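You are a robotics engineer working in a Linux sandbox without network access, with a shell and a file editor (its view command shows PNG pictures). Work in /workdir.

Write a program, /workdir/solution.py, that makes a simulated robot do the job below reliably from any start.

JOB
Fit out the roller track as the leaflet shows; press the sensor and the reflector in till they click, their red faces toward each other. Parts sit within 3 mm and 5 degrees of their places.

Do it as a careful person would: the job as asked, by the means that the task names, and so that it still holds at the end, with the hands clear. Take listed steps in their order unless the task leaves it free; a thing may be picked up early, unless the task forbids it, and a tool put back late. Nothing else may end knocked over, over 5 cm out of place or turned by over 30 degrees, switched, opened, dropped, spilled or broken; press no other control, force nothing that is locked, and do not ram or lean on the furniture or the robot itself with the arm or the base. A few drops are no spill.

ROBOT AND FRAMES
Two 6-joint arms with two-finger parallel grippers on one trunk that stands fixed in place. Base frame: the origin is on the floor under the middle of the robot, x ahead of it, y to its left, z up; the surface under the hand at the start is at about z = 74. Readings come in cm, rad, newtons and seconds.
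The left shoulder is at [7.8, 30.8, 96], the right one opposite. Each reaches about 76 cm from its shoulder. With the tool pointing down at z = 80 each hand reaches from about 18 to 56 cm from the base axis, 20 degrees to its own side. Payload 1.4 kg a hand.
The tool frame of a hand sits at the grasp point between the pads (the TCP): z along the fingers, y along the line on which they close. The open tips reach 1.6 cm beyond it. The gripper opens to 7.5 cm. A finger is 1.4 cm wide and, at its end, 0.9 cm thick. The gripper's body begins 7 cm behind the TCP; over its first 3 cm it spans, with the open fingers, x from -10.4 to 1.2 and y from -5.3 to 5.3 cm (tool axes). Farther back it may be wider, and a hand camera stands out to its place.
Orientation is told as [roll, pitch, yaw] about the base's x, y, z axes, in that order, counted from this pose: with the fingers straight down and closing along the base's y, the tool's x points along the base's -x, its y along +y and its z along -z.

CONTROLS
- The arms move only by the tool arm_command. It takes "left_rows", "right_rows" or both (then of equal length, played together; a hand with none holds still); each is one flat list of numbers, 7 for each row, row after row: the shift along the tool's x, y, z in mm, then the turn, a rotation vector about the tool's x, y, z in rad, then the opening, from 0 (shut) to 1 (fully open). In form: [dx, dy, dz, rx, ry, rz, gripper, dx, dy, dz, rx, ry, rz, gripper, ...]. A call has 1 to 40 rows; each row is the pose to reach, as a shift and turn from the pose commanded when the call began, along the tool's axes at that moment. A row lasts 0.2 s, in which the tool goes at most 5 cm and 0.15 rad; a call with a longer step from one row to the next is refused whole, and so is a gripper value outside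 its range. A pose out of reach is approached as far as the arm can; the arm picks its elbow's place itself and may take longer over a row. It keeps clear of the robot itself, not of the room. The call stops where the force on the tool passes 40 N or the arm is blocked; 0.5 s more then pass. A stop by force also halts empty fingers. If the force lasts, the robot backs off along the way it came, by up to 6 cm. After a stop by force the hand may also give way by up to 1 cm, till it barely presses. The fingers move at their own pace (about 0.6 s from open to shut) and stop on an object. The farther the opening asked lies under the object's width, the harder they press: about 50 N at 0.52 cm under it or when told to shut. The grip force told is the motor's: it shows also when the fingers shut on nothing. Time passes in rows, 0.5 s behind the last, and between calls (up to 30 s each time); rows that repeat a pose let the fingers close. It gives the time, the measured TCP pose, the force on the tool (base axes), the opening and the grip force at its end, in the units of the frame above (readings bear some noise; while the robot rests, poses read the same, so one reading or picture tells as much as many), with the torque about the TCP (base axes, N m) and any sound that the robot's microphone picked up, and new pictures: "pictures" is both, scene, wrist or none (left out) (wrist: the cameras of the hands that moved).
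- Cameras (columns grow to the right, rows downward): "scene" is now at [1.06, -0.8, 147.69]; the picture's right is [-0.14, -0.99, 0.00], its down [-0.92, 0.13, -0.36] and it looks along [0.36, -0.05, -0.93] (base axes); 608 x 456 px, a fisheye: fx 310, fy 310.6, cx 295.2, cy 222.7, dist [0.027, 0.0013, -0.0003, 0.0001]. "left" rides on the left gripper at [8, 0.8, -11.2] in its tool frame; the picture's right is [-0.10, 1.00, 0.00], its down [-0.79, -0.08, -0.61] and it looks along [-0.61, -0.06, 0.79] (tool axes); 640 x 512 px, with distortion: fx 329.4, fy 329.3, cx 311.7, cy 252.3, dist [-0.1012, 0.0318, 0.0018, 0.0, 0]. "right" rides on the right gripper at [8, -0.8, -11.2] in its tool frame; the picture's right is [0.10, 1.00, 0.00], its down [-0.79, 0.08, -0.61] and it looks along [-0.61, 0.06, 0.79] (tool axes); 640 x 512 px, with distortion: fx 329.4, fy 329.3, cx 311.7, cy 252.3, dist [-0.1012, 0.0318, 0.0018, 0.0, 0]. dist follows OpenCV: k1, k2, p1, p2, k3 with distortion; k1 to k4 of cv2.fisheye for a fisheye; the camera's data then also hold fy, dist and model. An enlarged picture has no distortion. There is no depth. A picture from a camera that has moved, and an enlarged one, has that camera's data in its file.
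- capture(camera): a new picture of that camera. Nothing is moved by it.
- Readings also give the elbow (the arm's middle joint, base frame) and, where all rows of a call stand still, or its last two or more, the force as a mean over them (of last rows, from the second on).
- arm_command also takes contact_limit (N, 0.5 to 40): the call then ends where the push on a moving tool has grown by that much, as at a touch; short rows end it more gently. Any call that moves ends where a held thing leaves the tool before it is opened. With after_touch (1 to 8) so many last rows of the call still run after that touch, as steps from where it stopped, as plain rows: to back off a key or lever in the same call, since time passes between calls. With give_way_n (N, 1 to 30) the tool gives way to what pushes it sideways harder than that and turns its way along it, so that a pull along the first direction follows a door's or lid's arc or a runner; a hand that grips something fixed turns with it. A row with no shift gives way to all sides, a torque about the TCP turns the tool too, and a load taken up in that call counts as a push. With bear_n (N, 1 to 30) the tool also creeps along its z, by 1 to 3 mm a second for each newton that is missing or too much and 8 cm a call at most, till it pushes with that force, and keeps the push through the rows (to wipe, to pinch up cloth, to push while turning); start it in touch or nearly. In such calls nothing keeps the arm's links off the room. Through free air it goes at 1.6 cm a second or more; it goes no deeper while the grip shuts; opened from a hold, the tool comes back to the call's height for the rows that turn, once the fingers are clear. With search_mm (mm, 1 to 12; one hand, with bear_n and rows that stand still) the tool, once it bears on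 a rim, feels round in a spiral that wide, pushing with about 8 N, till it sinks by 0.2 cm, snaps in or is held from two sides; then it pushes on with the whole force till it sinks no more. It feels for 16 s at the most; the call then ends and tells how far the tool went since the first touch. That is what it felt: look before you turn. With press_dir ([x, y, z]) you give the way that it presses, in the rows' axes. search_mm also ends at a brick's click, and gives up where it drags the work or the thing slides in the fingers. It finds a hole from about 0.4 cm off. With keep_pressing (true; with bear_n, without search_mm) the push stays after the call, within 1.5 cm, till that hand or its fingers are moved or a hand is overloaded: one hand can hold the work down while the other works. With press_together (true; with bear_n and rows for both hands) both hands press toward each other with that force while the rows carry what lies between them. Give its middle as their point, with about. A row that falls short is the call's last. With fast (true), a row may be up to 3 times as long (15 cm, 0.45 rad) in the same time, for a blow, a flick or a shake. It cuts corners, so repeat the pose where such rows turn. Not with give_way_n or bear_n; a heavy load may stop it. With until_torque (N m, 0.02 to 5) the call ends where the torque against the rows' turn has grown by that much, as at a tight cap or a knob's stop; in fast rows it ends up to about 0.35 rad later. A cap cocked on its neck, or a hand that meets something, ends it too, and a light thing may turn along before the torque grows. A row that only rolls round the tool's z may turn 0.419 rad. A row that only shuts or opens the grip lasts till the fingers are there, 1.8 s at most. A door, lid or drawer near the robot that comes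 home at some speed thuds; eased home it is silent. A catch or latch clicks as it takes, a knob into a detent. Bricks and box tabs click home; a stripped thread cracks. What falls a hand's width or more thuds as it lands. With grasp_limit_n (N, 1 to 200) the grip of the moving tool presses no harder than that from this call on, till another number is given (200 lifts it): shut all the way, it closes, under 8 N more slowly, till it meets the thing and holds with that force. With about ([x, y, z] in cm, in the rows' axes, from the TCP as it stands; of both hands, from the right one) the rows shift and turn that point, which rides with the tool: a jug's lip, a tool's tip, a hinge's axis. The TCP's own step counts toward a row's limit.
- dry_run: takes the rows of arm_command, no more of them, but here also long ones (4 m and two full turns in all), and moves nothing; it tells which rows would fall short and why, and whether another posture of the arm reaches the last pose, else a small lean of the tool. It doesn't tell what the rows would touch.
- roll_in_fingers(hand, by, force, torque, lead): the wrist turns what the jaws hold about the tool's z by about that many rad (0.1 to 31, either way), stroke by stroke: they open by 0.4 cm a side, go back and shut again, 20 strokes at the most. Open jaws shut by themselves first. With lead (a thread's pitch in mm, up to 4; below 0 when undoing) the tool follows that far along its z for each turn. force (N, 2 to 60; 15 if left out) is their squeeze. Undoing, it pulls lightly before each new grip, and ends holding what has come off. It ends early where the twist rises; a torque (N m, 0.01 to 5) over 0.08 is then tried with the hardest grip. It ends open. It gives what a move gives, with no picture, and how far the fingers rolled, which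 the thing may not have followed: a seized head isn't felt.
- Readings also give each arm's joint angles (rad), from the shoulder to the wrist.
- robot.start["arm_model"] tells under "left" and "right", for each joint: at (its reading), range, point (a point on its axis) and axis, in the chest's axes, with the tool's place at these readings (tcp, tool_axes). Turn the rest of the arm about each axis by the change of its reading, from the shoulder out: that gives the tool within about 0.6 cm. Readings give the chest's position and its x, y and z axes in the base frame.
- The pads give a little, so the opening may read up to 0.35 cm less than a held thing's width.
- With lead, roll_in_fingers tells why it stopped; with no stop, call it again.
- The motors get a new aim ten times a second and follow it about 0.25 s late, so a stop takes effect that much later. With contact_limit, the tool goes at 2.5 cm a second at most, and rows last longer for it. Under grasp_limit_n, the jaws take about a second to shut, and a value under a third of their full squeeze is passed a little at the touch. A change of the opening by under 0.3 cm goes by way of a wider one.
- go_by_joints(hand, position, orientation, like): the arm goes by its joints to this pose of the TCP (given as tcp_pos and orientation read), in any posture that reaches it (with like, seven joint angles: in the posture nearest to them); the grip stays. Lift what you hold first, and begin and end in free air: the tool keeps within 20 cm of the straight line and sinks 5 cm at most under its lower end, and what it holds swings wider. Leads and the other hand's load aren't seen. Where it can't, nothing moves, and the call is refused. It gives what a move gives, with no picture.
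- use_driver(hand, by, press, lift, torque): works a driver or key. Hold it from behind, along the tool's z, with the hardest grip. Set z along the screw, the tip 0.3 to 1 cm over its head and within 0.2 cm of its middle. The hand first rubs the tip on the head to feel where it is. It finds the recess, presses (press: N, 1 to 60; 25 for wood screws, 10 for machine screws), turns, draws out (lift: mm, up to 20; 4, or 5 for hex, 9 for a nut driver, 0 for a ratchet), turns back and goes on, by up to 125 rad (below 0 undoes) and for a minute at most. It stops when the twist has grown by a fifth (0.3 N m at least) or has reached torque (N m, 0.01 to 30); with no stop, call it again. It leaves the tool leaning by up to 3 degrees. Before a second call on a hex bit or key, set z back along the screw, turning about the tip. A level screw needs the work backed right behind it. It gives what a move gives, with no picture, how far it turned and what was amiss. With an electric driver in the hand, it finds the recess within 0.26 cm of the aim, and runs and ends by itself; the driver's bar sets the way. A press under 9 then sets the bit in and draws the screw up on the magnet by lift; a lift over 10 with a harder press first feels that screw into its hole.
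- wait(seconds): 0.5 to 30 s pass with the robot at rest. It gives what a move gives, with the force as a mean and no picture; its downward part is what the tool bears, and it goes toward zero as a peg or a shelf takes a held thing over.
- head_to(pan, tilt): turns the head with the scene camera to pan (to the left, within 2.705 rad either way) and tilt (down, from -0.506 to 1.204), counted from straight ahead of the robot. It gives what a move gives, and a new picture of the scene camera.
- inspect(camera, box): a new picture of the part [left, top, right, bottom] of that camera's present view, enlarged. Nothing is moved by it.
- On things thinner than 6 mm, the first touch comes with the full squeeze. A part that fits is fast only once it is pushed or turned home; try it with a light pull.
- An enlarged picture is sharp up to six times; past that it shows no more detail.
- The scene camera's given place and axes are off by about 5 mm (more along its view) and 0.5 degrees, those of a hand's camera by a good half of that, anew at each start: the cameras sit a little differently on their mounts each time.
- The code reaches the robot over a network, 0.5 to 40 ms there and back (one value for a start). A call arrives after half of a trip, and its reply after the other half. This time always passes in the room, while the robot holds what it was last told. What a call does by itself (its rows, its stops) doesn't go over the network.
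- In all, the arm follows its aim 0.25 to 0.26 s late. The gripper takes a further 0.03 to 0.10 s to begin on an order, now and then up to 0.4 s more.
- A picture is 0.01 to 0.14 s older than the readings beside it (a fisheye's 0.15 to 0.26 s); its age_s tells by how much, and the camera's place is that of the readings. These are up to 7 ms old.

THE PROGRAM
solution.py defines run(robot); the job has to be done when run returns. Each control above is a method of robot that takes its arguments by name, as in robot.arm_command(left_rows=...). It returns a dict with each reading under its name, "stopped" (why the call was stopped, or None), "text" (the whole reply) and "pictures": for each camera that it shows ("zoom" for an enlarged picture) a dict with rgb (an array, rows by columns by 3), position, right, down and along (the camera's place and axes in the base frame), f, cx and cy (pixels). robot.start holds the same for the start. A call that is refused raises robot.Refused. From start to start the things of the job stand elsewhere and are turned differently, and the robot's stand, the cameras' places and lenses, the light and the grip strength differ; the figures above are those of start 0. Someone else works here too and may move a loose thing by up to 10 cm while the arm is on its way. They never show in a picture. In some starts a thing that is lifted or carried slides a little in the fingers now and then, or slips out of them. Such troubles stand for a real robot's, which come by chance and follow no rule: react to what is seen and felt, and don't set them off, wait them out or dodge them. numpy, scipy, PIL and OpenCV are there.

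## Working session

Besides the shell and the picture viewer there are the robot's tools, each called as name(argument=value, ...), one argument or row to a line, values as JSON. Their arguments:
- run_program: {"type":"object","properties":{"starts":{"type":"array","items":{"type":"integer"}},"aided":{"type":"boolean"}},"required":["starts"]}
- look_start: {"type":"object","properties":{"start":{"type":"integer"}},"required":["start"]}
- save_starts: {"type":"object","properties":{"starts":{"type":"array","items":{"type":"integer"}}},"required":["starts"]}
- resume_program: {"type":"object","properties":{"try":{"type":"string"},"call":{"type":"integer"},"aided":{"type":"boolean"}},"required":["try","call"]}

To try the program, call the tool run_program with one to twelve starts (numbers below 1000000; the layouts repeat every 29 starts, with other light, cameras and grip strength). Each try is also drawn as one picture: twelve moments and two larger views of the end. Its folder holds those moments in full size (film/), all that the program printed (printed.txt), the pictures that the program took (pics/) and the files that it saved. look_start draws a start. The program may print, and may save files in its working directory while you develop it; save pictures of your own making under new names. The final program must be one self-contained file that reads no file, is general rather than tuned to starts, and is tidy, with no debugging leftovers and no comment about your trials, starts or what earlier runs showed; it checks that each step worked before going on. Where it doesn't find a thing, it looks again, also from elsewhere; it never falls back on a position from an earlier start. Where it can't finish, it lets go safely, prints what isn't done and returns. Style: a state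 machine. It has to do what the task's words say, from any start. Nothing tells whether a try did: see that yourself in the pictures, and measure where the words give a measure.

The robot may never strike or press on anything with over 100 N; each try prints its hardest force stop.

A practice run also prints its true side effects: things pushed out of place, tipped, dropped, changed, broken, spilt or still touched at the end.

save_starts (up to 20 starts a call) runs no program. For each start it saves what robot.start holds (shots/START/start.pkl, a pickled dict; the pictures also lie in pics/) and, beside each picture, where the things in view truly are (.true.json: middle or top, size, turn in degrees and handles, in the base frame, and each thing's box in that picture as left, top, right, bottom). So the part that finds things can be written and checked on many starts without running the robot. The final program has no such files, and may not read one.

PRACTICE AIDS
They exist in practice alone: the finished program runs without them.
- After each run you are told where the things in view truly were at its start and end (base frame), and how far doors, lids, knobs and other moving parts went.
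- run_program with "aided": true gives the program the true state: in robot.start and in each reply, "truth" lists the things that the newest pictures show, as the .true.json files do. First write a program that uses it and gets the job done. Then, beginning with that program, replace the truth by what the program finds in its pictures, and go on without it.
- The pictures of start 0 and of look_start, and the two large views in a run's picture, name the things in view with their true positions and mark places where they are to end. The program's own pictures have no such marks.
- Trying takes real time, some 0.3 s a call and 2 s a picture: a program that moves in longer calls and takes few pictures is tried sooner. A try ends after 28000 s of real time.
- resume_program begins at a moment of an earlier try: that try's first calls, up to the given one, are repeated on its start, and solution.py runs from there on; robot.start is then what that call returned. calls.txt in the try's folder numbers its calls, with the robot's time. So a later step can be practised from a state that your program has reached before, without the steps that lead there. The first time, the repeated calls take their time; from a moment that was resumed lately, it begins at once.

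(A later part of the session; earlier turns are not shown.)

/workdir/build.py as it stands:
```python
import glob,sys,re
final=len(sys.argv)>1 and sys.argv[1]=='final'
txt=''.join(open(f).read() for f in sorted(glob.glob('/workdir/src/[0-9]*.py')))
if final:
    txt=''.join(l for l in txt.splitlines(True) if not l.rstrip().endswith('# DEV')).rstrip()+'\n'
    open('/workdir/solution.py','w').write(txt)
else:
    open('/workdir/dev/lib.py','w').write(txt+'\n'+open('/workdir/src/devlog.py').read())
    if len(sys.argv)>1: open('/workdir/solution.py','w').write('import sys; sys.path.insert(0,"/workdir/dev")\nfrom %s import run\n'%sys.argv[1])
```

run_program(
  starts=[15,16,17,18,19,20,21,22,23,24,25,26],
)

```text
start 15: the program ran to its end; ended at 879 s after 414 calls; force stops 0; side effects: none; picture: runs/037_start15/film.png
truly, at the start (base frame, cm): steel roller middle [38.0, 5.5, 75.1], turned 28.0 degrees; steel roller middle [43.8, 27.9, 75.7], turned -3.0 degrees; brake roller middle [70.2, 31.3, 75.1], turned 15.0 degrees; steel roller middle [45.5, 39.4, 75.7], turned -90.0 degrees; steel roller middle [74.2, 42.7, 75.1], turned 82.0 degrees; brake roller middle [50.5, 50.2, 75.1], turned 98.0 degrees; steel roller middle [51.6, 26.5, 75.6], turned 2.0 degrees; side guide middle [51.0, -22.3, 74.9], turned 0.0 degrees; side guide middle [56.7, -27.0, 74.9], turned -6.0 degrees; end stop middle [59.7, -34.8, 77.6], turned -90.0 degrees; light sensor middle [39.8, -41.2, 76.1], turned 165.0 degrees; reflector middle [70.2, -40.6, 76.4], turned 76.0 degrees; solenoid valve middle [23.5, -60.0, 76.3], turned -90.0 degrees; blanking block middle [33.5, -60.0, 75.7], turned -90.0 degrees; solenoid valve middle [23.5, -68.0, 76.3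], turned -90.0 degrees; solenoid valve middle [33.5, -68.0, 76.3], turned -90.0 degrees
truly, at the end (base frame, cm): steel roller middle [49.8, -7.0, 78.5], turned -90.0 degrees; steel roller middle [49.6, 4.9, 78.5], turned -90.0 degrees; brake roller middle [49.7, 8.9, 78.5], turned 90.0 degrees; steel roller middle [49.7, 16.9, 78.5], turned -90.0 degrees; steel roller middle [78.7, 36.7, 75.1], turned -95.0 degrees; brake roller middle [49.7, -3.1, 78.5], turned 90.0 degrees; steel roller middle [49.8, 0.9, 78.5], turned 90.0 degrees; side guide middle [51.0, -22.3, 74.9], turned 0.0 degrees; side guide middle [56.7, -27.0, 74.9], turned -6.0 degrees; end stop middle [59.7, -34.8, 77.6], turned -90.0 degrees; light sensor middle [39.8, -41.2, 76.1], turned 165.0 degrees; reflector middle [70.2, -40.6, 76.4], turned 76.0 degrees; solenoid valve middle [23.5, -60.0, 76.3], turned -90.0 degrees; solenoid valve middle [23.5, -68.0, 76.3], turned -90.0 degrees; blanking block middle [33.5, -60.0, 75.7], turned -90.0 degrees; solenoid valve middle [33.5, -68.0, 76.3], turned -90.0 degrees
Setback: the steel roller is not where it was seen.
Setback: no steel roller can be gripped.
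Giving up: no steel roller can be gripped.
Not fitted: 1 x steel roller, 2 x side guide, 1 x end stop, 1 x sensor, 1 x reflector.

start 16: the program ran to its end; ended at 983 s after 544 calls; force stops 0; side effects: none; picture: runs/037_start16/film.png
truly, at the start (base frame, cm): steel roller middle [52.7, 55.2, 75.1], turned 92.0 degrees; steel roller middle [35.6, 57.8, 75.1], turned 73.0 degrees; brake roller middle [39.4, 16.3, 75.9], turned 8.0 degrees; steel roller middle [42.7, 53.3, 75.5], turned -1.0 degrees; steel roller middle [63.4, 40.5, 75.1], turned -9.0 degrees; brake roller middle [43.5, 26.4, 75.9], turned 89.0 degrees; steel roller middle [42.2, 37.1, 75.7], turned 16.0 degrees; side guide middle [52.9, -17.4, 74.9], turned -3.0 degrees; side guide middle [45.0, -23.1, 74.9], turned 2.0 degrees; end stop middle [49.7, -29.8, 77.6], turned -90.0 degrees; light sensor middle [32.4, -36.2, 76.1], turned 120.0 degrees; reflector middle [45.0, -33.9, 76.4], turned -6.0 degrees; blanking block middle [23.5, -55.0, 75.7], turned -90.0 degrees; solenoid valve middle [33.5, -59.0, 76.3], turned -90.0 degrees; solenoid valve middle [23.5, -63.0, 76.3], turned -90.0 degrees; pallet box middle [35.5, 65.6, 75.8], turned -90.0 degrees
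truly, at the end (base frame, cm): steel roller middle [39.8, 5.9, 78.5], turned 90.0 degrees; steel roller middle [39.6, 10.0, 78.5], turned -90.0 degrees; brake roller middle [39.6, 2.0, 78.5], turned 90.0 degrees; steel roller middle [39.7, -2.1, 78.5], turned -90.0 degrees; steel roller middle [39.7, 18.0, 78.5], turned 90.0 degrees; brake roller middle [39.6, 14.0, 78.5], turned 90.0 degrees; steel roller middle [39.8, 21.9, 78.5], turned -90.0 degrees; side guide middle [44.9, 10.0, 80.4], turned 90.0 degrees; side guide middle [34.5, 10.0, 80.4], turned 90.0 degrees; end stop middle [39.7, -5.6, 79.8], turned -90.0 degrees; light sensor middle [32.0, -2.0, 81.5], turned -89.0 degrees; reflector middle [47.0, -2.0, 81.8], turned -90.0 degrees; solenoid valve middle [13.5, -55.0, 76.3], turned -90.0 degrees; solenoid valve middle [13.5, -63.0, 76.3], turned -90.0 degrees; blanking block middle [23.5, -55.0, 75.7], turned -90.0 degrees; solenoid valve middle [23.5, -63.0, 76.3], turned -90.0 degrees
The roller track is fitted out.

start 17: the program ran to its end; ended at 931 s after 536 calls; force stops 0; side effects: none; picture: runs/037_start17/film.png
truly, at the start (base frame, cm): steel roller middle [46.5, 40.0, 75.7], turned 10.0 degrees; steel roller middle [57.6, 45.7, 75.1], turned 52.0 degrees; brake roller middle [47.7, 19.4, 75.9], turned 168.0 degrees; steel roller middle [35.5, 39.4, 75.7], turned -90.0 degrees; steel roller middle [34.1, 51.5, 75.1], turned -97.0 degrees; brake roller middle [40.0, 7.5, 75.9], turned 30.0 degrees; steel roller middle [60.1, 30.8, 75.1], turned 2.0 degrees; side guide middle [48.4, -40.9, 74.9], turned -178.0 degrees; side guide middle [51.9, -27.1, 74.9], turned 1.0 degrees; end stop middle [49.7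, -34.8, 77.6], turned -90.0 degrees; light sensor middle [28.1, -24.8, 76.1], turned 109.0 degrees; reflector middle [30.0, -18.9, 76.4], turned 44.0 degrees; leaflet middle [63.3, -1.7, 87.3], turned -92.0 degrees; pallet box middle [35.5, 60.6, 75.8], turned -90.0 degrees; pallet box middle [35.5, 65.8, 75.8], turned -90.0 degrees
truly, at the end (base frame, cm): steel roller middle [39.8, 17.0, 78.5], turned -90.0 degrees; steel roller middle [39.8, 5.0, 78.5], turned 90.0 degrees; brake roller middle [39.6, 9.0, 78.5], turned 90.0 degrees; steel roller middle [39.7, -7.1, 78.5], turned -90.0 degrees; steel roller middle [39.7, 1.0, 78.5], turned -90.0 degrees; brake roller middle [39.8, -3.0, 78.5], turned 90.0 degrees; steel roller middle [39.7, 13.0, 78.5], turned 90.0 degrees; side guide middle [44.9, 5.1, 80.4], turned -90.0 degrees; side guide middle [34.5, 5.1, 80.4], turned 90.0 degrees; end stop middle [39.6, -10.6, 79.8], turned -89.0 degrees; light sensor middle [32.0, -7.0, 81.5], turned -89.0 degrees; reflector middle [47.0, -7.0, 81.8], turned -90.0 degrees; solenoid valve middle [13.5, -60.0, 76.3], turned -90.0 degrees; solenoid valve middle [13.5, -68.0, 76.3], turned -90.0 degrees; blanking block middle [23.5, -60.0, 75.7], turned -90.0 degrees; solenoid valve middle [23.5, -68.0, 76.3], turned -90.0 degrees
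The roller track is fitted out.

start 18: the program ran to its end; ended at 970 s after 556 calls; force stops 0; side effects: none; picture: runs/037_start18/film.png
truly, at the start (base frame, cm): steel roller middle [37.9, 12.1, 75.9], turned 21.0 degrees; steel roller middle [64.8, 48.2, 75.1], turned 87.0 degrees; brake roller middle [29.2, 46.5, 75.7], turned 168.0 degrees; steel roller middle [34.8, 43.0, 75.7], turned -174.0 degrees; steel roller middle [25.6, 17.9, 75.1], turned -148.0 degrees; brake roller middle [35.5, 34.6, 75.7], turned -90.0 degrees; steel roller middle [59.1, 32.9, 75.1], turned 146.0 degrees; side guide middle [44.5, -22.1, 74.9], turned 3.0 degrees; side guide middle [58.4, -27.4, 74.9], turned 5.0 degrees; end stop middle [49.7, -34.8, 77.6], turned -90.0 degrees; light sensor middle [39.5, -43.1, 75.0], turned -30.0 degrees; reflector middle [31.3, -14.0, 77.2], turned -14.0 degrees; leaflet middle [60.7, 2.8, 87.3], turned -87.0 degrees; pallet box middle [35.5, 60.6, 75.8], turned -90.0 degrees
truly, at the end (base frame, cm): steel roller middle [39.8, -7.0, 78.5], turned -90.0 degrees; steel roller middle [39.8, 17.0, 78.5], turned 90.0 degrees; brake roller middle [39.6, 9.0, 78.5], turned 90.0 degrees; steel roller middle [39.7, 0.9, 78.5], turned 90.0 degrees; steel roller middle [39.8, 5.0, 78.5], turned -90.0 degrees; brake roller middle [39.6, -3.0, 78.5], turned -90.0 degrees; steel roller middle [39.7, 13.0, 78.5], turned 90.0 degrees; side guide middle [34.5, 5.0, 80.4], turned 90.0 degrees; side guide middle [44.9, 5.0, 80.4], turned 90.0 degrees; end stop middle [39.7, -10.6, 79.8], turned -90.0 degrees; light sensor middle [39.5, -43.1, 75.0], turned -30.0 degrees; reflector middle [31.3, -14.0, 77.2], turned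 -14.0 degrees; solenoid valve middle [13.5, -60.0, 76.3], turned -90.0 degrees; solenoid valve middle [13.5, -68.0, 76.3], turned -90.0 degrees; blanking block middle [23.5, -60.0, 75.7], turned -90.0 degrees; solenoid valve middle [23.5, -68.0, 76.3], turned -90.0 degrees
Setback: the sensor is not where it was seen.
Setback: no sensor can be gripped.
Giving up: no sensor can be gripped.
Not fitted: 1 x sensor, 1 x reflector.

start 19: the program ran to its end; ended at 1259 s after 658 calls; force stops 0; side effects: none; picture: runs/037_start19/film.png
truly, at the start (base frame, cm): steel roller middle [54.0, 19.4, 75.1], turned 107.0 degrees; steel roller middle [45.5, 39.2, 75.7], turned -90.0 degrees; brake roller middle [76.3, 29.1, 75.1], turned 98.0 degrees; steel roller middle [67.6, 42.9, 75.1], turned 32.0 degrees; steel roller middle [47.6, 44.9, 75.1], turned -104.0 degrees; brake roller middle [43.6, 21.0, 75.6], turned -2.0 degrees; steel roller middle [37.0, 34.9, 75.1], turned -172.0 degrees; side guide middle [36.7, -35.5, 74.9], turned -92.0 degrees; side guide middle [56.9, -32.7, 74.9], turned 3.0 degrees; end stop middle [59.7, -39.8, 77.6], turned -90.0 degrees; light sensor middle [47.2, -23.8, 76.1], turned -57.0 degrees; reflector middle [38.4, -16.7, 76.4], turned 110.0 degrees; pallet box middle [45.5, 55.6, 75.8], turned -90.0 degrees
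truly, at the end (base frame, cm): steel roller middle [49.7, 8.0, 78.5], turned 90.0 degrees; steel roller middle [49.7, 12.0, 78.5], turned -90.0 degrees; brake roller middle [49.6, 4.0, 78.5], turned 90.0 degrees; steel roller middle [49.8, -4.0, 78.5], turned 90.0 degrees; steel roller middle [49.9, -12.0, 78.5], turned -90.0 degrees; brake roller middle [49.7, -8.0, 78.5], turned 90.0 degrees; steel roller middle [49.8, 0.0, 78.5], turned -90.0 degrees; side guide middle [44.5, 0.1, 80.4], turned 90.0 degrees; side guide middle [54.9, 0.1, 80.4], turned 90.0 degrees; end stop middle [49.6, -15.6, 79.8], turned -90.0 degrees; light sensor middle [42.0, -12.0, 81.5], turned -90.0 degrees; reflector middle [57.0, -12.0, 81.8], turned -90.0 degrees; solenoid valve middle [23.5, -65.0, 76.3], turned -90.0 degrees; solenoid valve middle [23.5, -73.0, 76.3], turned -90.0 degrees; blanking block middle [33.5, -65.0, 75.7], turned -90.0 degrees; solenoid valve middle [33.5, -73.0, 76.3], turned -90.0 degrees
Setback: the steel roller is not where it was seen.
The roller track is fitted out.

start 20: the program ran to its end; ended at 1156 s after 657 calls; force stops 0; side effects: none; picture: runs/037_start20/film.png
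truly, at the start (base frame, cm): steel roller middle [34.1, 28.3, 75.8], turned 152.0 degrees; steel roller middle [35.1, 51.8, 75.7], turned 85.0 degrees; brake roller middle [43.9, 32.8, 75.7], turned 26.0 degrees; steel roller middle [54.7, 42.2, 75.1], turned 145.0 degrees; steel roller middle [27.0, 23.9, 75.9], turned -180.0 degrees; brake roller middle [30.5, 39.6, 75.7], turned -90.0 degrees; steel roller middle [45.0, 56.9, 75.1], turned -58.0 degrees; side guide middle [46.6, -18.0, 74.9], turned -5.0 degrees; side guide middle [42.1, -23.9, 74.9], turned -6.0 degrees; end stop middle [44.7, -29.8, 77.6], turned -90.0 degrees; light sensor middle [38.8, -36.0, 76.1], turned -7.0 degrees; reflector middle [34.2, 3.4, 77.2], turned 58.0 degrees; solenoid valve middle [28.5, -59.0, 76.3], turned -90.0 degrees; solenoid valve middle [8.5, -55.0, 76.3], turned -90.0 degrees; solenoid valve middle [8.5, -63.0, 76.3], turned -90.0 degrees; pallet box middle [30.5, 65.6, 75.8], turned -90.0 degrees
truly, at the end (base frame, cm): steel roller middle [34.7, 22.0, 78.5], turned 90.0 degrees; steel roller middle [34.8, 6.0, 78.5], turned 90.0 degrees; brake roller middle [34.8, 14.0, 78.5], turned 90.0 degrees; steel roller middle [34.7, -2.0, 78.5], turned 90.0 degrees; steel roller middle [34.7, 18.0, 78.5], turned 90.0 degrees; brake roller middle [34.6, 2.0, 78.5], turned -90.0 degrees; steel roller middle [34.6, 9.9, 78.5], turned -90.0 degrees; side guide middle [39.9, 10.0, 80.4], turned 90.0 degrees; side guide middle [29.5, 10.0, 80.4], turned 90.0 degrees; end stop middle [34.6, -5.5, 79.8], turned -90.0 degrees; light sensor middle [27.0, -2.0, 81.5], turned -90.0 degrees; reflector middle [42.0, -2.0, 81.8], turned -90.0 degrees; solenoid valve middle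 [8.5, -55.0, 76.3], turned -90.0 degrees; solenoid valve middle [8.5, -63.0, 76.3], turned -90.0 degrees; blanking block middle [18.5, -55.0, 75.7], turned -90.0 degrees; solenoid valve middle [18.5, -63.0, 76.3], turned -90.0 degrees
The roller track is fitted out.

start 21: the program ran to its end; ended at 1039 s after 587 calls; force stops 0; side effects: none; picture: runs/037_start21/film.png
truly, at the start (base frame, cm): steel roller middle [63.4, 26.9, 75.1], turned 86.0 degrees; steel roller middle [41.3, 43.0, 75.6], turned 171.0 degrees; brake roller middle [53.3, 22.6, 75.7], turned -17.0 degrees; steel roller middle [51.5, 46.2, 75.1], turned 86.0 degrees; steel roller middle [52.9, 39.2, 75.7], turned -90.0 degrees; brake roller middle [33.0, 16.7, 75.1], turned -2.0 degrees; steel roller middle [52.9, 34.4, 75.7], turned -90.0 degrees; side guide middle [57.4, -28.7, 74.9], turned 2.0 degrees; side guide middle [47.4, -34.2, 74.9], turned -3.0 degrees; end stop middle [54.7, -39.8, 77.6], turned -90.0 degrees; light sensor middle [43.0, -46.6, 76.1], turned 18.0 degrees; reflector middle [71.4, -36.9, 76.4], turned 111.0 degrees; pallet box middle [40.5, 55.6, 75.8], turned -90.0 degrees; pallet box middle [40.5, 60.8, 75.8], turned -90.0 degrees; blanking block middle [28.5, -65.0, 75.7], turned -90.0 degrees; pallet box middle [40.5, 66.0, 75.8], turned -90.0 degrees
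truly, at the end (base frame, cm): steel roller middle [44.7, -12.0, 78.5], turned 90.0 degrees; steel roller middle [44.7, 12.0, 78.5], turned 90.0 degrees; brake roller middle [44.6, 4.0, 78.5], turned -90.0 degrees; steel roller middle [44.7, 8.0, 78.5], turned 90.0 degrees; steel roller middle [44.9, -4.0, 78.5], turned -90.0 degrees; brake roller middle [44.7, -8.0, 78.5], turned -90.0 degrees; steel roller middle [44.7, 0.0, 78.5], turned -90.0 degrees; side guide middle [49.9, 0.1, 80.4], turned 90.0 degrees; side guide middle [39.5, 0.0, 80.4], turned 90.0 degrees; end stop middle [44.7, -15.6, 79.8], turned -89.0 degrees; light sensor middle [37.0, -12.0, 81.5], turned -90.0 degrees; reflector middle [52.0, -12.0, 81.8], turned -90.0 degrees; solenoid valve middle [18.5, -65.0, 76.3], turned -90.0 degrees; solenoid valve middle [18.5, -73.0, 76.3], turned -90.0 degrees; blanking block middle [28.5, -65.0, 75.7], turned -90.0 degrees; solenoid valve middle [28.5, -73.0, 76.3], turned -90.0 degrees
The roller track is fitted out.

start 22: the program ran to its end; ended at 1198 s after 637 calls; force stops 0; side effects: none; picture: runs/037_start22/film.png
truly, at the start (base frame, cm): steel roller middle [42.5, 19.4, 75.1], turned -107.0 degrees; steel roller middle [43.7, 46.1, 75.1], turned 99.0 degrees; brake roller middle [57.9, 29.6, 75.7], turned -90.0 degrees; steel roller middle [52.4, 16.1, 75.9], turned 164.0 degrees; steel roller middle [71.1, 28.8, 75.1], turned 41.0 degrees; brake roller middle [45.5, 29.6, 75.7], turned -90.0 degrees; side guide middle [53.1, -27.9, 74.9], turned -3.0 degrees; side guide middle [54.5, -33.3, 74.9], turned -2.0 degrees; end stop middle [59.7, -39.8, 77.6], turned -90.0 degrees; light sensor middle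 [41.8, -46.4, 76.1], turned 37.0 degrees; reflector middle [58.1, -46.0, 76.4], turned 138.0 degrees; solenoid valve middle [23.5, -65.0, 76.3], turned -90.0 degrees; blanking block middle [33.5, -65.0, 75.7], turned -90.0 degrees; solenoid valve middle [23.5, -73.0, 76.3], turned -90.0 degrees; solenoid valve middle [43.5, -69.0, 76.3], turned -90.0 degrees; solenoid valve middle [33.5, -73.0, 76.3], turned -90.0 degrees
truly, at the end (base frame, cm): steel roller middle [49.8, 8.0, 78.5], turned -90.0 degrees; steel roller middle [49.8, 12.0, 78.5], turned 90.0 degrees; brake roller middle [49.7, 4.0, 78.5], turned -90.0 degrees; steel roller middle [49.8, 0.0, 78.5], turned -90.0 degrees; steel roller middle [49.9, -12.0, 78.5], turned 90.0 degrees; brake roller middle [49.6, -8.0, 78.5], turned -90.0 degrees; steel roller middle [49.8, -4.0, 78.5], turned 90.0 degrees; side guide middle [44.5, 0.0, 80.4], turned 90.0 degrees; side guide middle [54.9, 0.1, 80.4], turned 90.0 degrees; end stop middle [49.6, -15.6, 79.8], turned -89.0 degrees; light sensor middle [42.0, -12.0, 81.5], turned -89.0 degrees; reflector middle [57.0, -12.0, 81.8], turned -89.0 degrees; solenoid valve middle [23.5, -65.0, 76.3], turned -90.0 degrees; solenoid valve middle [23.5, -73.0, 76.3], turned -90.0 degrees; blanking block middle [33.5, -65.0, 75.7], turned -90.0 degrees; solenoid valve middle [33.5, -73.0, 76.3], turned -90.0 degrees
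Setback: the side guide did not go in.
The roller track is fitted out.

start 23: the program ran to its end; ended at 1040 s after 577 calls; force stops 0; side effects: none; picture: runs/037_start23/film.png
truly, at the start (base frame, cm): steel roller middle [36.1, 9.2, 75.5], turned 51.0 degrees; steel roller middle [30.7, 35.8, 75.1], turned -68.0 degrees; brake roller middle [31.1, 27.1, 75.7], turned 76.0 degrees; steel roller middle [47.4, 11.7, 75.6], turned 173.0 degrees; steel roller middle [67.3, 27.1, 75.1], turned -166.0 degrees; brake roller middle [34.6, 20.5, 75.8], turned -69.0 degrees; steel roller middle [55.2, 35.3, 75.1], turned -68.0 degrees; side guide middle [46.5, -38.0, 74.9], turned 2.0 degrees; side guide middle [43.5, -44.4, 74.9], turned 2.0 degrees; end stop middle [49.7, -49.8, 77.6], turned -90.0 degrees; light sensor middle [29.3, -33.1, 76.1], turned -142.0 degrees; leaflet middle [62.4, -10.2, 87.3], turned -87.0 degrees; pallet box middle [35.5, 45.6, 75.8], turned -90.0 degrees; pallet box middle [35.5, 50.8, 75.8], turned -90.0 degrees
truly, at the end (base frame, cm): steel roller middle [39.8, -21.9, 78.5], turned 90.0 degrees; steel roller middle [39.7, -2.0, 78.5], turned -90.0 degrees; brake roller middle [39.7, -6.0, 78.5], turned 90.0 degrees; steel roller middle [39.7, -14.0, 78.5], turned -90.0 degrees; steel roller middle [39.8, -10.0, 78.5], turned -90.0 degrees; brake roller middle [39.7, -17.9, 78.5], turned -90.0 degrees; steel roller middle [39.8, 2.0, 78.5], turned -90.0 degrees; side guide middle [44.9, -10.0, 80.4], turned 90.0 degrees; side guide middle [34.5, -10.0, 80.4], turned 90.0 degrees; end stop middle [39.7, -25.6, 79.8], turned -90.0 degrees; light sensor middle [32.0, -22.0, 81.5], turned -90.0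 degrees; reflector middle [47.0, -22.0, 81.8], turned -90.0 degrees; solenoid valve middle [13.5, -75.0, 76.3], turned -90.0 degrees; blanking block middle [23.5, -75.0, 75.7], turned -90.0 degrees; solenoid valve middle [13.5, -83.0, 76.3], turned -90.0 degrees; pallet box middle [35.5, 56.0, 75.8], turned -90.0 degrees
The roller track is fitted out.

start 24: the program ran to its end; ended at 920 s after 542 calls; force stops 0; side effects: none; picture: runs/037_start24/film.png
truly, at the start (base frame, cm): steel roller middle [37.7, 24.6, 75.8], turned -134.0 degrees; steel roller middle [35.5, 44.2, 75.7], turned -90.0 degrees; brake roller middle [51.8, 19.2, 75.1], turned -167.0 degrees; steel roller middle [61.7, 37.5, 75.1], turned 62.0 degrees; steel roller middle [41.8, 51.4, 75.1], turned 96.0 degrees; brake roller middle [35.5, 34.6, 75.7], turned -90.0 degrees; steel roller middle [47.9, 39.4, 75.7], turned -90.0 degrees; side guide middle [50.4, -42.0, 74.9], turned 7.0 degrees; side guide middle [46.1, -29.0, 74.9], turned 1.0 degrees; end stop middle [49.7, -34.8, 77.6], turned -90.0 degrees; light sensor middle [32.3, -20.5, 76.1], turned 167.0 degrees; reflector middle [46.7, -20.7, 76.4], turned -71.0 degrees; blanking block middle [23.5, -60.0, 75.7], turned -90.0 degrees; solenoid valve middle [33.5, -64.0, 76.3], turned -90.0 degrees; solenoid valve middle [23.5, -68.0, 76.3], turned -90.0 degrees; solenoid valve middle [13.5, -68.0, 76.3], turned -90.0 degrees
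truly, at the end (base frame, cm): steel roller middle [39.7, 0.9, 78.5], turned -90.0 degrees; steel roller middle [39.7, 17.0, 78.5], turned -90.0 degrees; brake roller middle [39.6, 9.0, 78.5], turned -90.0 degrees; steel roller middle [39.8, 12.9, 78.5], turned 90.0 degrees; steel roller middle [39.8, 5.0, 78.5], turned 90.0 degrees; brake roller middle [39.7, -3.0, 78.5], turned -90.0 degrees; steel roller middle [39.7, -7.0, 78.5], turned -90.0 degrees; side guide middle [44.9, 5.0, 80.4], turned 90.0 degrees; side guide middle [34.5, 5.0, 80.4], turned 90.0 degrees; end stop middle [39.6, -10.6, 79.8], turned -90.0 degrees; light sensor middle [32.0, -7.0, 81.5], turned -90.0 degrees; reflector middle [47.0, -7.0, 81.8], turned -90.0 degrees; solenoid valve middle [13.5, -60.0, 76.3], turned -90.0 degrees; solenoid valve middle [13.5, -68.0, 76.3], turned -90.0 degrees; blanking block middle [23.5, -60.0, 75.7], turned -90.0 degrees; solenoid valve middle [23.5, -68.0, 76.3], turned -90.0 degrees
The roller track is fitted out.

start 25: the program ran to its end; ended at 1171 s after 654 calls; force stops 0; side effects: none; picture: runs/037_start25/film.png
truly, at the start (base frame, cm): steel roller middle [23.4, 28.9, 75.4], turned 164.0 degrees; steel roller middle [45.0, 42.4, 75.8], turned -108.0 degrees; brake roller middle [32.5, 26.1, 75.9], turned 175.0 degrees; steel roller middle [29.3, 54.2, 75.1], turned -100.0 degrees; steel roller middle [40.6, 53.9, 75.4], turned 55.0 degrees; brake roller middle [30.5, 39.6, 75.7], turned -90.0 degrees; steel roller middle [44.0, 29.3, 75.4], turned 18.0 degrees; side guide middle [38.4, -17.7, 74.9], turned -179.0 degrees; side guide middle [34.7, -23.9, 74.9], turned -179.0 degrees; end stop middle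 [44.7, -29.8, 77.6], turned -90.0 degrees; light sensor middle [33.0, -1.6, 76.9], turned -112.0 degrees; reflector middle [58.4, -19.2, 76.4], turned 164.0 degrees; leaflet middle [59.6, 9.4, 87.3], turned -90.0 degrees; pallet box middle [30.5, 65.6, 75.8], turned -90.0 degrees
truly, at the end (base frame, cm): steel roller middle [34.7, 17.9, 78.5], turned 90.0 degrees; steel roller middle [34.7, 22.0, 78.5], turned -90.0 degrees; brake roller middle [34.6, 1.9, 78.5], turned 90.0 degrees; steel roller middle [34.6, 10.0, 78.5], turned -90.0 degrees; steel roller middle [34.6, 6.0, 78.5], turned 90.0 degrees; brake roller middle [34.6, 14.0, 78.5], turned -90.0 degrees; steel roller middle [34.8, -2.1, 78.5], turned 90.0 degrees; side guide middle [39.9, 10.0, 80.4], turned -90.0 degrees; side guide middle [29.5, 10.0, 80.4], turned -90.0 degrees; end stop middle [34.6, -5.6, 79.8], turned -90.0 degrees; light sensor middle [27.0, -2.0, 81.5], turned -91.0 degrees; reflector middle [42.0, -2.0, 81.8], turned -90.0 degrees; solenoid valve middle [8.5, -55.0, 76.3], turned -90.0 degrees; solenoid valve middle [8.5, -63.0, 76.3], turned -90.0 degrees; blanking block middle [18.5, -55.0, 75.7], turned -90.0 degrees; solenoid valve middle [18.5, -63.0, 76.3], turned -90.0 degrees
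Setback: the side guide did not go in.
Setback: the side guide does not sit right.
The roller track is fitted out.

start 26: the program ran to its end; ended at 1156 s after 607 calls; force stops 0; side effects: none; picture: runs/037_start26/film.png
truly, at the start (base frame, cm): steel roller middle [42.0, 14.9, 75.8], turned 19.0 degrees; steel roller middle [50.6, 16.0, 75.6], turned 169.0 degrees; brake roller middle [35.3, 38.7, 75.5], turned 3.0 degrees; steel roller middle [40.0, 34.8, 75.7], turned 13.0 degrees; steel roller middle [52.9, 34.2, 75.7], turned -90.0 degrees; brake roller middle [59.1, 20.8, 75.7], turned -163.0 degrees; steel roller middle [59.7, 40.1, 75.1], turned 66.0 degrees; side guide middle [57.6, -34.0, 74.9], turned -1.0 degrees; side guide middle [53.2, -38.4, 74.9], turned -2.0 degrees; end stop middle [54.7, -44.8, 77.6], turned -90.0 degrees; light sensor middle [44.7, -24.1, 76.9], turned 110.0 degrees; reflector middle [35.8, -37.0, 76.4], turned 107.0 degrees; pallet box middle [40.5, 50.6, 75.8], turned -90.0 degrees; pallet box middle [40.5, 55.8, 75.8], turned -90.0 degrees; pallet box middle [40.5, 61.0, 75.8], turned -90.0 degrees; pallet box middle [40.5, 66.2, 75.8], turned -90.0 degrees
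truly, at the end (base frame, cm): steel roller middle [44.8, 2.9, 78.5], turned 90.0 degrees; steel roller middle [44.7, 6.9, 78.5], turned 90.0 degrees; brake roller middle [44.8, -12.9, 78.5], turned -90.0 degrees; steel roller middle [44.8, -5.1, 78.5], turned 90.0 degrees; steel roller middle [44.8, -17.1, 78.5], turned -90.0 degrees; brake roller middle [44.7, -1.1, 78.5], turned -90.0 degrees; steel roller middle [44.7, -9.0, 78.5], turned 90.0 degrees; side guide middle [39.5, -5.0, 80.4], turned 90.0 degrees; side guide middle [49.9, -5.0, 80.4], turned 90.0 degrees; end stop middle [44.8, -20.6, 79.8], turned -90.0 degrees; light sensor middle [37.0, -17.0, 81.5], turned -90.0 degrees; reflector middle [52.0, -17.0, 81.8], turned -90.0 degrees; solenoid valve middle [18.5, -70.0, 76.3], turned -90.0 degrees; solenoid valve middle [18.5, -78.0, 76.3], turned -90.0 degrees; blanking block middle [28.5, -70.0, 75.7], turned -90.0 degrees; solenoid valve middle [28.5, -78.0, 76.3], turned -90.0 degrees
The roller track is fitted out.
```

```bash
cd /workdir && python build.py go
```

```text
(no output)
```

run_program(
  starts=[15,18,27,28],
)

```text
start 15: the program ran to its end; ended at 185 s after 99 calls; force stops 0; side effects: none; picture: runs/038_start15/film.png
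truly, at the start (base frame, cm): steel roller middle [38.0, 5.5, 75.1], turned 28.0 degrees; steel roller middle [43.8, 27.9, 75.7], turned -3.0 degrees; brake roller middle [70.2, 31.3, 75.1], turned 15.0 degrees; steel roller middle [45.5, 39.4, 75.7], turned -90.0 degrees; steel roller middle [74.2, 42.7, 75.1], turned 82.0 degrees; brake roller middle [50.5, 50.2, 75.1], turned 98.0 degrees; steel roller middle [51.6, 26.5, 75.6], turned 2.0 degrees; side guide middle [51.0, -22.3, 74.9], turned 0.0 degrees; side guide middle [56.7, -27.0, 74.9], turned -6.0 degrees; end stop middle [59.7, -34.8, 77.6], turned -90.0 degrees; light sensor middle [39.8, -41.2, 76.1], turned 165.0 degrees; reflector middle [70.2, -40.6, 76.4], turned 76.0 degrees; solenoid valve middle [23.5, -60.0, 76.3], turned -90.0 degrees; blanking block middle [33.5, -60.0, 75.7], turned -90.0 degrees; solenoid valve middle [23.5, -68.0, 76.3], turned -90.0 degrees; solenoid valve middle [33.5, -68.0, 76.3], turned -90.0 degrees
truly, at the end (base frame, cm): steel roller middle [38.0, 5.5, 75.1], turned 28.0 degrees; steel roller middle [43.8, 27.9, 75.7], turned -3.0 degrees; brake roller middle [76.6, 30.0, 75.1], turned 60.0 degrees; steel roller middle [45.5, 39.4, 75.7], turned -90.0 degrees; steel roller middle [74.2, 42.7, 75.1], turned 82.0 degrees; brake roller middle [49.7, -3.1, 78.5], turned 90.0 degrees; steel roller middle [51.6, 26.5, 75.6], turned 2.0 degrees; side guide middle [51.0, -22.3, 74.9], turned 0.0 degrees; side guide middle [56.7, -27.0, 74.9], turned -6.0 degrees; end stop middle [59.7, -34.8, 77.6], turned -90.0 degrees; light sensor middle [39.8, -41.2, 76.1], turned 165.0 degrees; reflector middle [70.2, -40.6, 76.4], turned 76.0 degrees; solenoid valve middle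 [23.5, -60.0, 76.3], turned -90.0 degrees; solenoid valve middle [23.5, -68.0, 76.3], turned -90.0 degrees; blanking block middle [33.5, -60.0, 75.7], turned -90.0 degrees; solenoid valve middle [33.5, -68.0, 76.3], turned -90.0 degrees
Setback: the brake roller is not where it was seen.
Setback: no brake roller can be gripped.
Giving up: no brake roller can be gripped.
Not fitted: 1 x brake roller, 5 x steel roller, 2 x side guide, 1 x end stop, 1 x sensor, 1 x reflector.

start 18: the program ran to its end; ended at 960 s after 549 calls; force stops 0; side effects: none; picture: runs/038_start18/film.png
truly, at the start (base frame, cm): steel roller middle [37.9, 12.1, 75.9], turned 21.0 degrees; steel roller middle [64.8, 48.2, 75.1], turned 87.0 degrees; brake roller middle [29.2, 46.5, 75.7], turned 168.0 degrees; steel roller middle [34.8, 43.0, 75.7], turned -174.0 degrees; steel roller middle [25.6, 17.9, 75.1], turned -148.0 degrees; brake roller middle [35.5, 34.6, 75.7], turned -90.0 degrees; steel roller middle [59.1, 32.9, 75.1], turned 146.0 degrees; side guide middle [44.5, -22.1, 74.9], turned 3.0 degrees; side guide middle [58.4, -27.4, 74.9], turned 5.0 degrees; end stop middle [49.7, -34.8, 77.6], turned -90.0 degrees; light sensor middle [39.5, -43.1, 75.0], turned -30.0 degrees; reflector middle [31.3, -14.0, 77.2], turned -14.0 degrees; leaflet middle [60.7, 2.8, 87.3], turned -87.0 degrees; pallet box middle [35.5, 60.6, 75.8], turned -90.0 degrees
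truly, at the end (base frame, cm): steel roller middle [39.6, -7.1, 78.5], turned 90.0 degrees; steel roller middle [39.8, 16.9, 78.5], turned 90.0 degrees; brake roller middle [39.6, 9.0, 78.5], turned 90.0 degrees; steel roller middle [39.7, 0.9, 78.5], turned 90.0 degrees; steel roller middle [39.7, 5.0, 78.5], turned -90.0 degrees; brake roller middle [39.7, -3.1, 78.5], turned -90.0 degrees; steel roller middle [39.8, 13.0, 78.5], turned 90.0 degrees; side guide middle [44.9, 5.0, 80.4], turned 90.0 degrees; side guide middle [34.5, 5.0, 80.4], turned 90.0 degrees; end stop middle [39.7, -10.6, 79.8], turned -90.0 degrees; light sensor middle [39.6, -43.0, 75.0], turned -7.0 degrees; reflector middle [31.3, -14.0, 77.2], turned -14.0 degrees; solenoid valve middle [13.5, -60.0, 76.3], turned -90.0 degrees; solenoid valve middle [13.5, -68.0, 76.3], turned -90.0 degrees; blanking block middle [23.5, -60.0, 75.7], turned -90.0 degrees; solenoid valve middle [23.5, -68.0, 76.3], turned -90.0 degrees
Setback: the grip on the sensor missed.
Setback: the grip on the sensor missed.
Setback: the sensor is not where it was seen.
Setback: no sensor can be gripped.
Giving up: no sensor can be gripped.
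Not fitted: 1 x sensor, 1 x reflector.

start 27: the program ran to its end; ended at 3454 s after 1695 calls; force stops 0; side effects: none; picture: runs/038_start27/film.png
truly, at the start (base frame, cm): steel roller middle [46.3, 24.3, 75.1], turned -163.0 degrees; steel roller middle [22.1, 43.8, 75.1], turned 4.0 degrees; brake roller middle [32.4, 36.8, 75.7], turned -72.0 degrees; steel roller middle [34.2, 25.9, 75.9], turned 5.0 degrees; steel roller middle [48.4, 53.9, 75.4], turned -51.0 degrees; brake roller middle [59.1, 43.5, 75.1], turned 44.0 degrees; steel roller middle [42.9, 44.4, 75.7], turned -90.0 degrees; side guide middle [39.1, -18.9, 74.9], turned 0.0 degrees; side guide middle [38.7, -22.1, 74.9], turned -1.0 degrees; end stop middle [44.7, -29.8, 77.6], turned -90.0 degrees; light sensor middle [29.5, -25.0, 75.5], turned -1.0 degrees; reflector middle [31.4, -13.2, 76.4], turned -76.0 degrees; leaflet middle [59.2, 7.1, 87.3], turned -90.0 degrees
truly, at the end (base frame, cm): steel roller middle [34.7, 9.9, 78.5], turned -90.0 degrees; steel roller middle [34.8, 18.1, 78.5], turned -90.0 degrees; brake roller middle [34.6, 2.0, 78.5], turned -90.0 degrees; steel roller middle [34.7, 5.9, 78.5], turned 90.0 degrees; steel roller middle [34.8, 22.0, 78.5], turned -90.0 degrees; brake roller middle [34.8, 14.0, 78.5], turned 90.0 degrees; steel roller middle [34.7, -2.0, 78.5], turned -90.0 degrees; side guide middle [39.9, 10.0, 80.4], turned 90.0 degrees; side guide middle [29.5, 10.0, 80.4], turned 90.0 degrees; end stop middle [34.6, -5.6, 79.8], turned -90.0 degrees; light sensor middle [26.6, -17.0, 75.5], turned -59.0 degrees; reflector middle [31.4, -13.2, 76.4], turned -76.0 degrees; solenoid valve middle [8.5, -55.0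, 76.3], turned -90.0 degrees; solenoid valve middle [8.5, -63.0, 76.3], turned -90.0 degrees; blanking block middle [18.5, -55.0, 75.7], turned -90.0 degrees; solenoid valve middle [18.5, -63.0, 76.3], turned -90.0 degrees
Setback: the sensor is hard to see in the hand.
Setback: the sensor is hard to see in the hand.
Setback: the sensor is hard to see in the hand.
Setback: the sensor is hard to see in the hand.
Setback: the sensor is hard to see in the hand.
Setback: the sensor is hard to see in the hand.
Giving up: too many moves were needed.
Not fitted: 1 x sensor, 1 x reflector.

start 28: the program ran to its end; ended at 1113 s after 621 calls; force stops 0; side effects: none; picture: runs/038_start28/film.png
truly, at the start (base frame, cm): steel roller middle [48.1, 24.3, 75.1], turned 71.0 degrees; steel roller middle [43.0, 6.1, 75.9], turned 173.0 degrees; brake roller middle [48.9, 51.0, 75.1], turned -76.0 degrees; steel roller middle [40.5, 39.4, 75.7], turned -90.0 degrees; steel roller middle [52.9, 44.2, 75.7], turned -90.0 degrees; brake roller middle [36.2, 46.4, 75.7], turned -57.0 degrees; steel roller middle [67.8, 37.7, 75.1], turned -32.0 degrees; side guide middle [45.9, -26.8, 74.9], turned -2.0 degrees; side guide middle [60.3, -40.4, 74.9], turned 177.0 degrees; end stop middle [54.7, -34.8, 77.6], turned -90.0 degrees; light sensor middle [42.3, -18.3, 76.1], turned -148.0 degrees; reflector middle [37.7, -40.8, 76.4], turned -172.0 degrees; leaflet middle [67.2, 2.1, 87.3], turned -86.0 degrees
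truly, at the end (base frame, cm): steel roller middle [44.8, 5.0, 78.5], turned 90.0 degrees; steel roller middle [44.7, 17.0, 78.5], turned -90.0 degrees; brake roller middle [44.7, 9.0, 78.5], turned -90.0 degrees; steel roller middle [44.7, 1.0, 78.5], turned -90.0 degrees; steel roller middle [44.8, -7.0, 78.5], turned -90.0 degrees; brake roller middle [44.6, -3.0, 78.5], turned -90.0 degrees; steel roller middle [44.8, 13.0, 78.5], turned -90.0 degrees; side guide middle [39.5, 5.0, 80.4], turned 90.0 degrees; side guide middle [49.9, 5.0, 80.4], turned -90.0 degrees; end stop middle [44.7, -10.6, 79.8], turned -90.0 degrees; light sensor middle [37.0, -7.0, 81.5], turned -91.0 degrees; reflector middle [52.0, -7.0, 81.8], turned -90.0 degrees; solenoid valve middle [18.5, -60.0, 76.3], turned -90.0 degrees; solenoid valve middle [18.5, -68.0, 76.3], turned -90.0 degrees; blanking block middle [28.5, -60.0, 75.7], turned -90.0 degrees; solenoid valve middle [28.5, -68.0, 76.3], turned -90.0 degrees
Setback: the brake roller is not where it was seen.
Setback: the steel roller slipped out of the fingers.
The roller track is fitted out.
```

```bash
cd /workdir; L=runs/038_start18/log.txt; grep "f003" $L | cut -c1-500; awk '/MOVE sensor/{f=1} f' $L | grep -v "^  c[0-9]\|locate" | cut -c1-190 | head -70
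```

```text
  f003 survey bra [-4.2 30.9 1.7] m0.80; sid [4.7 -25.8 1.0] m0.79; sid [18.7 -31.2 0.9] m0.77; bra [-10.4 43.0 1.4] m0.74; ste [-5.0 39.3 1.7] m0.69; ste [19.4 29.2 1.1] m0.66; end [10.0 -38.5 5.0] m0.65; ste [-1.8 8.4 1.9] m0.59; ste [25.1 44.5 1.1] m0.56; ste [-14.2 14.1 1.1] m0.45; ref [-8.3 -17.7 3.7] m0.46; sen [-0.6 -46.0 2.6] m0.32
  MOVE sensor right from [-0.6 -46.0 2.6] to [-7.4 -10.7 6.2] cost 0.2 tilt 7/7 spin 0 pad [0.0 0.0] depth 0.96 gap 1.30/0.80
== approach call 484 t 858 real 587
  f173 part sensor e0.46 p0.68 s1.00 at[-0.22 -46.33 0.46][3.9 5.0 -52.6] sd[0.068 0.072 0.184]
== grasp call 487 t 863 real 593
  f175 part sensor e0.47 p0.67 s1.00 at[-0.21 -46.36 0.34][3.4 5.8 -51.6] sd[0.054 0.048 0.137]
  # at grip [-0.00 -0.05 -0.01][-0.0 -0.1 -0.1]
  # SETBACK the grip on the sensor missed
== choose call 500 t 890 real 606
  MOVE sensor right from [-0.2 -46.4 2.3] to [-7.4 -10.7 6.2] cost 0.8 tilt 16/22 spin 0 pad [0.1 0.0] depth 1.28 gap 1.30/1.30
== approach call 500 t 890 real 606
  f177 part sensor e0.43 p0.71 s1.00 at[-0.07 -46.01 0.02][10.9 15.7 -51.1] sd[0.065 0.066 0.142]
== grasp call 503 t 893 real 610
  f179 part sensor e0.43 p0.70 s1.00 at[-0.15 -45.91 0.05][13.4 19.8 -51.2] sd[0.046 0.045 0.104]
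  # at grip [-0.07 0.05 0.04][-0.0 -0.1 -0.1]
  # SETBACK the grip on the sensor missed
== choose call 517 t 917 real 622
  MOVE sensor right from [0.0 -46.3 1.9] to [-7.4 -10.7 6.2] cost 1.7 tilt 25/7 spin 3 pad [0.0 0.2] depth 2.06 gap 1.30/1.30
== approach call 517 t 917 real 622
  f181 part sensor e0.29 p0.55 s1.00 at[-0.67 -46.22 0.06][25.4 10.1 -47.9] sd[0.062 0.146 0.250]
== seek call 520 t 922 real 627
  # PRECAUTION ('seek', <lib.Part object at 0x7f17de21f1c0>)
  f183 part sensor e0.42 p0.72 s1.00 at[0.19 -45.90 0.60][27.0 18.7 -48.4] sd[0.048 0.079 0.285]
== choose call 522 t 926 real 630
  MOVE sensor right from [0.3 -46.8 2.0] to [-7.4 -10.7 6.2] cost 4.5 tilt 27/15 spin 15 pad [0.0 -0.3] depth 2.10 gap 0.80/1.30
== approach call 522 t 926 real 630
  f185 part sensor e0.40 p0.63 s1.00 at[0.06 -45.86 0.68][32.7 14.8 -44.3] sd[0.035 0.164 0.237]
== grasp call 524 t 930 real 633
  f187 part sensor e0.24 p0.77 s0.85 at[0.82 -48.13 0.99][0.0 0.1 -43.1] sd[0.023 0.046 0.057]
== seek call 526 t 932 real 635
  # PRECAUTION ('seek', <lib.Part object at 0x7f17de21f1c0>)
  f190 part sensor e0.37 p0.68 s1.00 at[0.15 -46.26 0.67][7.6 16.0 -50.6] sd[0.039 0.062 0.288]
  # SETBACK the sensor is not where it was seen
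== survey call 530 t 940 real 644
  f191 survey sen [0.5 -47.0 1.0] m0.67; ref [-8.3 -17.7 3.7] m0.46
== calibrate call 540 t 948 real 664
== look_around call 540 t 948 real 664
== choose call 540 t 948 real 664
  # SETBACK no sensor can be gripped
== survey call 540 t 948 real 665
  f192 survey sen [0.5 -47.0 1.0] m0.67; ref [-8.3 -17.7 3.7] m0.46
== calibrate call 549 t 959 real 689
== look_around call 549 t 959 real 689
== choose call 549 t 959 real 689
  # GIVE UP no sensor can be gripped
== give_up call 549 t 959 real 689
== finish call 549 t 959 real 689
```

```bash
cd /workdir && L=runs/038_start27/log.txt; grep "f003" $L | cut -c1-500; awk '/MOVE sensor/{f=1} f' $L | grep -v "^  c[0-9]\|locate\|^==\|part side\|part refl\|part end" | cut -c1-170 | head -60
```

```text
  f003 survey sid [4.3 -27.7 1.0] m0.81; sid [4.0 -30.9 1.0] m0.80; bra [-2.4 28.0 1.9] m0.80; ste [8.2 35.7 1.7] m0.78; ste [-12.6 35.1 1.1] m0.75; ste [-0.5 17.2 1.9] m0.70; ste [13.7 45.3 1.4] m0.69; ste [11.7 15.6 1.1] m0.67; bra [24.5 34.8 1.1] m0.66; end [10.0 -38.5 5.0] m0.66; ref [-3.3 -21.9 2.9] m0.61; sen [-5.1 -33.3 1.1] m0.43
  MOVE sensor left from [-5.2 -33.3 1.1] to [-9.5 -26.4 1.0] ASIDE cost 29.3 tilt 29/29 spin 0 pad [0.6 0.0] depth 2.21 gap 1.30/1.30
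  f179 part sensor e0.72 p0.93 s1.00 at[-5.16 -35.02 1.08][-68.6 69.8 68.5] sd[0.021 0.052 0.050]
  f182 part sensor e0.72 p0.92 s1.00 at[-5.16 -35.02 1.07][-68.6 69.7 68.5] sd[0.016 0.058 0.045]
  # at grip [0.05 -0.27 0.39][-0.4 -0.2 -0.1]
  f184 held sensor e0.69 p0.88 s0.58 at[-10.05 -26.19 3.42][-22.7 87.8 24.0] sd[0.091 0.050 0.046]
  # align [0.52 -0.20 -1.49][-0.8 -0.2 0.2]
  f186 held sensor e0.64 p0.87 s0.27 at[-9.55 -26.47 2.06][-23.9 88.8 23.3] sd[0.138 0.076 0.059]
  # align [0.01 0.04 -0.86][0.7 -0.9 -0.0]
  # at entry [0.06 -0.17 0.07][-0.1 -0.2 -0.2]
  f188 part sensor e0.72 p1.00 s0.73 at[-9.20 -26.45 1.06][-23.5 87.9 23.5] sd[0.063 0.041 0.051]
  # placed [-0.32 0.04 -0.01][0.1 -0.1 0.0]
  MOVE sensor left from [-7.8 -25.6 1.1] to [-9.5 -26.4 1.0] ASIDE cost 30.9 tilt 30/29 spin 0 pad [0.6 0.0] depth 2.21 gap 1.30/1.30
  f190 part sensor e0.74 p0.96 s0.84 at[-9.19 -26.42 1.06][-23.2 87.8 23.4] sd[0.051 0.032 0.051]
  f193 part sensor e0.71 p0.93 s0.68 at[-9.21 -26.44 1.08][-23.6 87.8 23.4] sd[0.065 0.039 0.049]
  # at grip [-0.03 0.11 -0.04][0.2 0.2 0.0]
  f195 held sensor e0.70 p0.88 s0.66 at[-9.85 -26.50 3.80][-23.3 86.8 23.7] sd[0.076 0.045 0.043]
  # align [0.34 0.10 -1.90][-0.5 0.9 -0.0]
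  f197 held sensor e0.54 p0.86 s0.29 at[-9.46 -26.43 1.98][-23.8 89.4 23.3] sd[0.161 0.087 0.067]
  # align [-0.09 0.01 -0.76][0.7 -1.5 0.1]
  # at entry [0.00 -0.20 -0.11][0.1 -1.0 -0.1]
  f199 part sensor e0.73 p1.00 s0.74 at[-9.37 -26.42 1.08][-23.7 87.8 23.7] sd[0.064 0.041 0.051]
  # placed [-0.16 0.01 -0.03][0.0 -0.1 -0.2]
  MOVE sensor left from [-7.9 -25.6 1.1] to [-9.5 -26.4 1.0] ASIDE cost 30.7 tilt 30/29 spin 0 pad [0.6 0.0] depth 2.21 gap 1.30/1.30
  f201 part sensor e0.75 p0.94 s0.86 at[-9.36 -26.41 1.06][-23.7 87.7 23.8] sd[0.049 0.032 0.051]
  f204 part sensor e0.68 p0.99 s0.68 at[-9.40 -26.42 1.08][-23.3 87.9 23.4] sd[0.073 0.042 0.050]
  # at grip [0.06 -0.04 0.02][0.2 0.0 0.1]
  f206 held sensor e0.68 p0.88 s0.62 at[-9.79 -26.34 3.41][-23.1 87.3 23.8] sd[0.085 0.048 0.046]
  # align [0.27 -0.05 -1.49][-0.5 0.3 0.1]
  f208 held sensor e0.61 p0.90 s0.20 at[-9.65 -26.25 2.10][-23.5 88.8 23.6] sd[0.161 0.085 0.068]
  # align [0.11 -0.17 -0.91][0.2 -1.0 0.0]
  # at entry [-0.11 0.04 0.04][0.0 0.3 -0.1]
  f210 part sensor e0.74 p1.00 s0.74 at[-9.28 -26.43 1.07][-23.6 87.9 23.6] sd[0.061 0.038 0.051]
  # placed [-0.25 0.02 -0.02][0.1 -0.1 -0.1]
  MOVE sensor left from [-7.9 -25.6 1.1] to [-9.5 -26.4 1.0] ASIDE cost 30.8 tilt 30/29 spin 0 pad [0.6 0.0] depth 2.21 gap 1.30/1.30
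  f212 part sensor e0.74 p0.95 s0.84 at[-9.25 -26.40 1.06][-23.4 87.7 23.5] sd[0.051 0.032 0.051]
  f215 part sensor e0.68 p1.00 s0.66 at[-9.25 -26.42 1.09][-24.0 87.7 23.8] sd[0.078 0.045 0.051]
  # at grip [0.06 -0.08 -0.06][-0.1 0.1 -0.0]
  f217 held sensor e0.73 p0.90 s0.64 at[-9.80 -26.46 3.71][-23.3 87.0 23.9] sd[0.078 0.047 0.045]
  # align [0.30 0.06 -1.80][-0.5 0.6 -0.1]
  f219 held sensor e0.60 p0.97 s0.17 at[-9.64 -26.25 1.58][-23.5 89.2 23.6] sd[0.175 0.094 0.076]
  # align [0.09 -0.16 -0.36][0.3 -1.4 0.1]
  # at entry [-0.03 0.13 0.01][0.3 0.1 0.1]
  f221 part sensor e0.74 p1.00 s0.75 at[-9.27 -26.46 1.08][-23.4 88.0 23.5] sd[0.060 0.038 0.050]
  # placed [-0.26 0.05 -0.03][-0.0 -0.2 0.1]
  MOVE sensor left from [-7.8 -25.6 1.1] to [-9.5 -26.4 1.0] ASIDE cost 30.8 tilt 30/29 spin 0 pad [0.6 0.0] depth 2.21 gap 1.30/1.30
  f223 part sensor e0.74 p0.95 s0.84 at[-9.25 -26.44 1.07][-23.4 87.8 23.6] sd[0.050 0.032 0.051]
  f226 part sensor e0.77 p0.98 s0.69 at[-9.16 -26.41 1.15][-24.0 86.3 23.6] sd[0.117 0.067 0.084]
  # at grip [-0.15 0.13 -0.06][0.2 0.3 -0.1]
  f228 held sensor e0.76 p0.89 s0.61 at[-9.98 -26.41 3.49][-23.1 87.9 23.5] sd[0.080 0.046 0.045]
  # align [0.44 0.02 -1.54][-0.2 -0.2 0.3]
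  f230 held sensor e0.67 p0.89 s0.19 at[-9.54 -26.21 2.13][-23.5 88.6 23.6] sd[0.170 0.089 0.076]
  # align [0.00 -0.20 -0.94][0.2 -0.9 0.0]
  # at entry [0.05 -0.08 -0.07][-0.2 0.1 -0.1]
  f232 part sensor e0.73 p1.00 s0.77 at[-9.50 -26.50 1.07][-23.2 88.0 23.2] sd[0.062 0.038 0.051]
  # placed [-0.03 0.09 -0.02][0.0 -0.2 0.4]
  MOVE sensor left from [-8.1 -25.7 1.1] to [-9.5 -26.4 1.0] ASIDE cost 30.9 tilt 30/29 spin 0 pad [0.6 0.0] depth 2.21 gap 1.30/1.30
  f234 part sensor e0.75 p0.92 s0.89 at[-9.47 -26.48 1.06][-23.3 87.8 23.5] sd[0.049 0.031 0.050]
  f237 part sensor e0.74 p1.00 s0.75 at[-9.50 -26.51 1.08][-23.7 87.8 23.6] sd[0.065 0.038 0.049]
  # at grip [0.08 0.04 -0.08][0.1 0.0 0.1]
  f239 held sensor e0.70 p0.89 s0.67 at[-9.81 -26.40 3.59][-22.9 87.5 24.1] sd[0.080 0.046 0.044]
```

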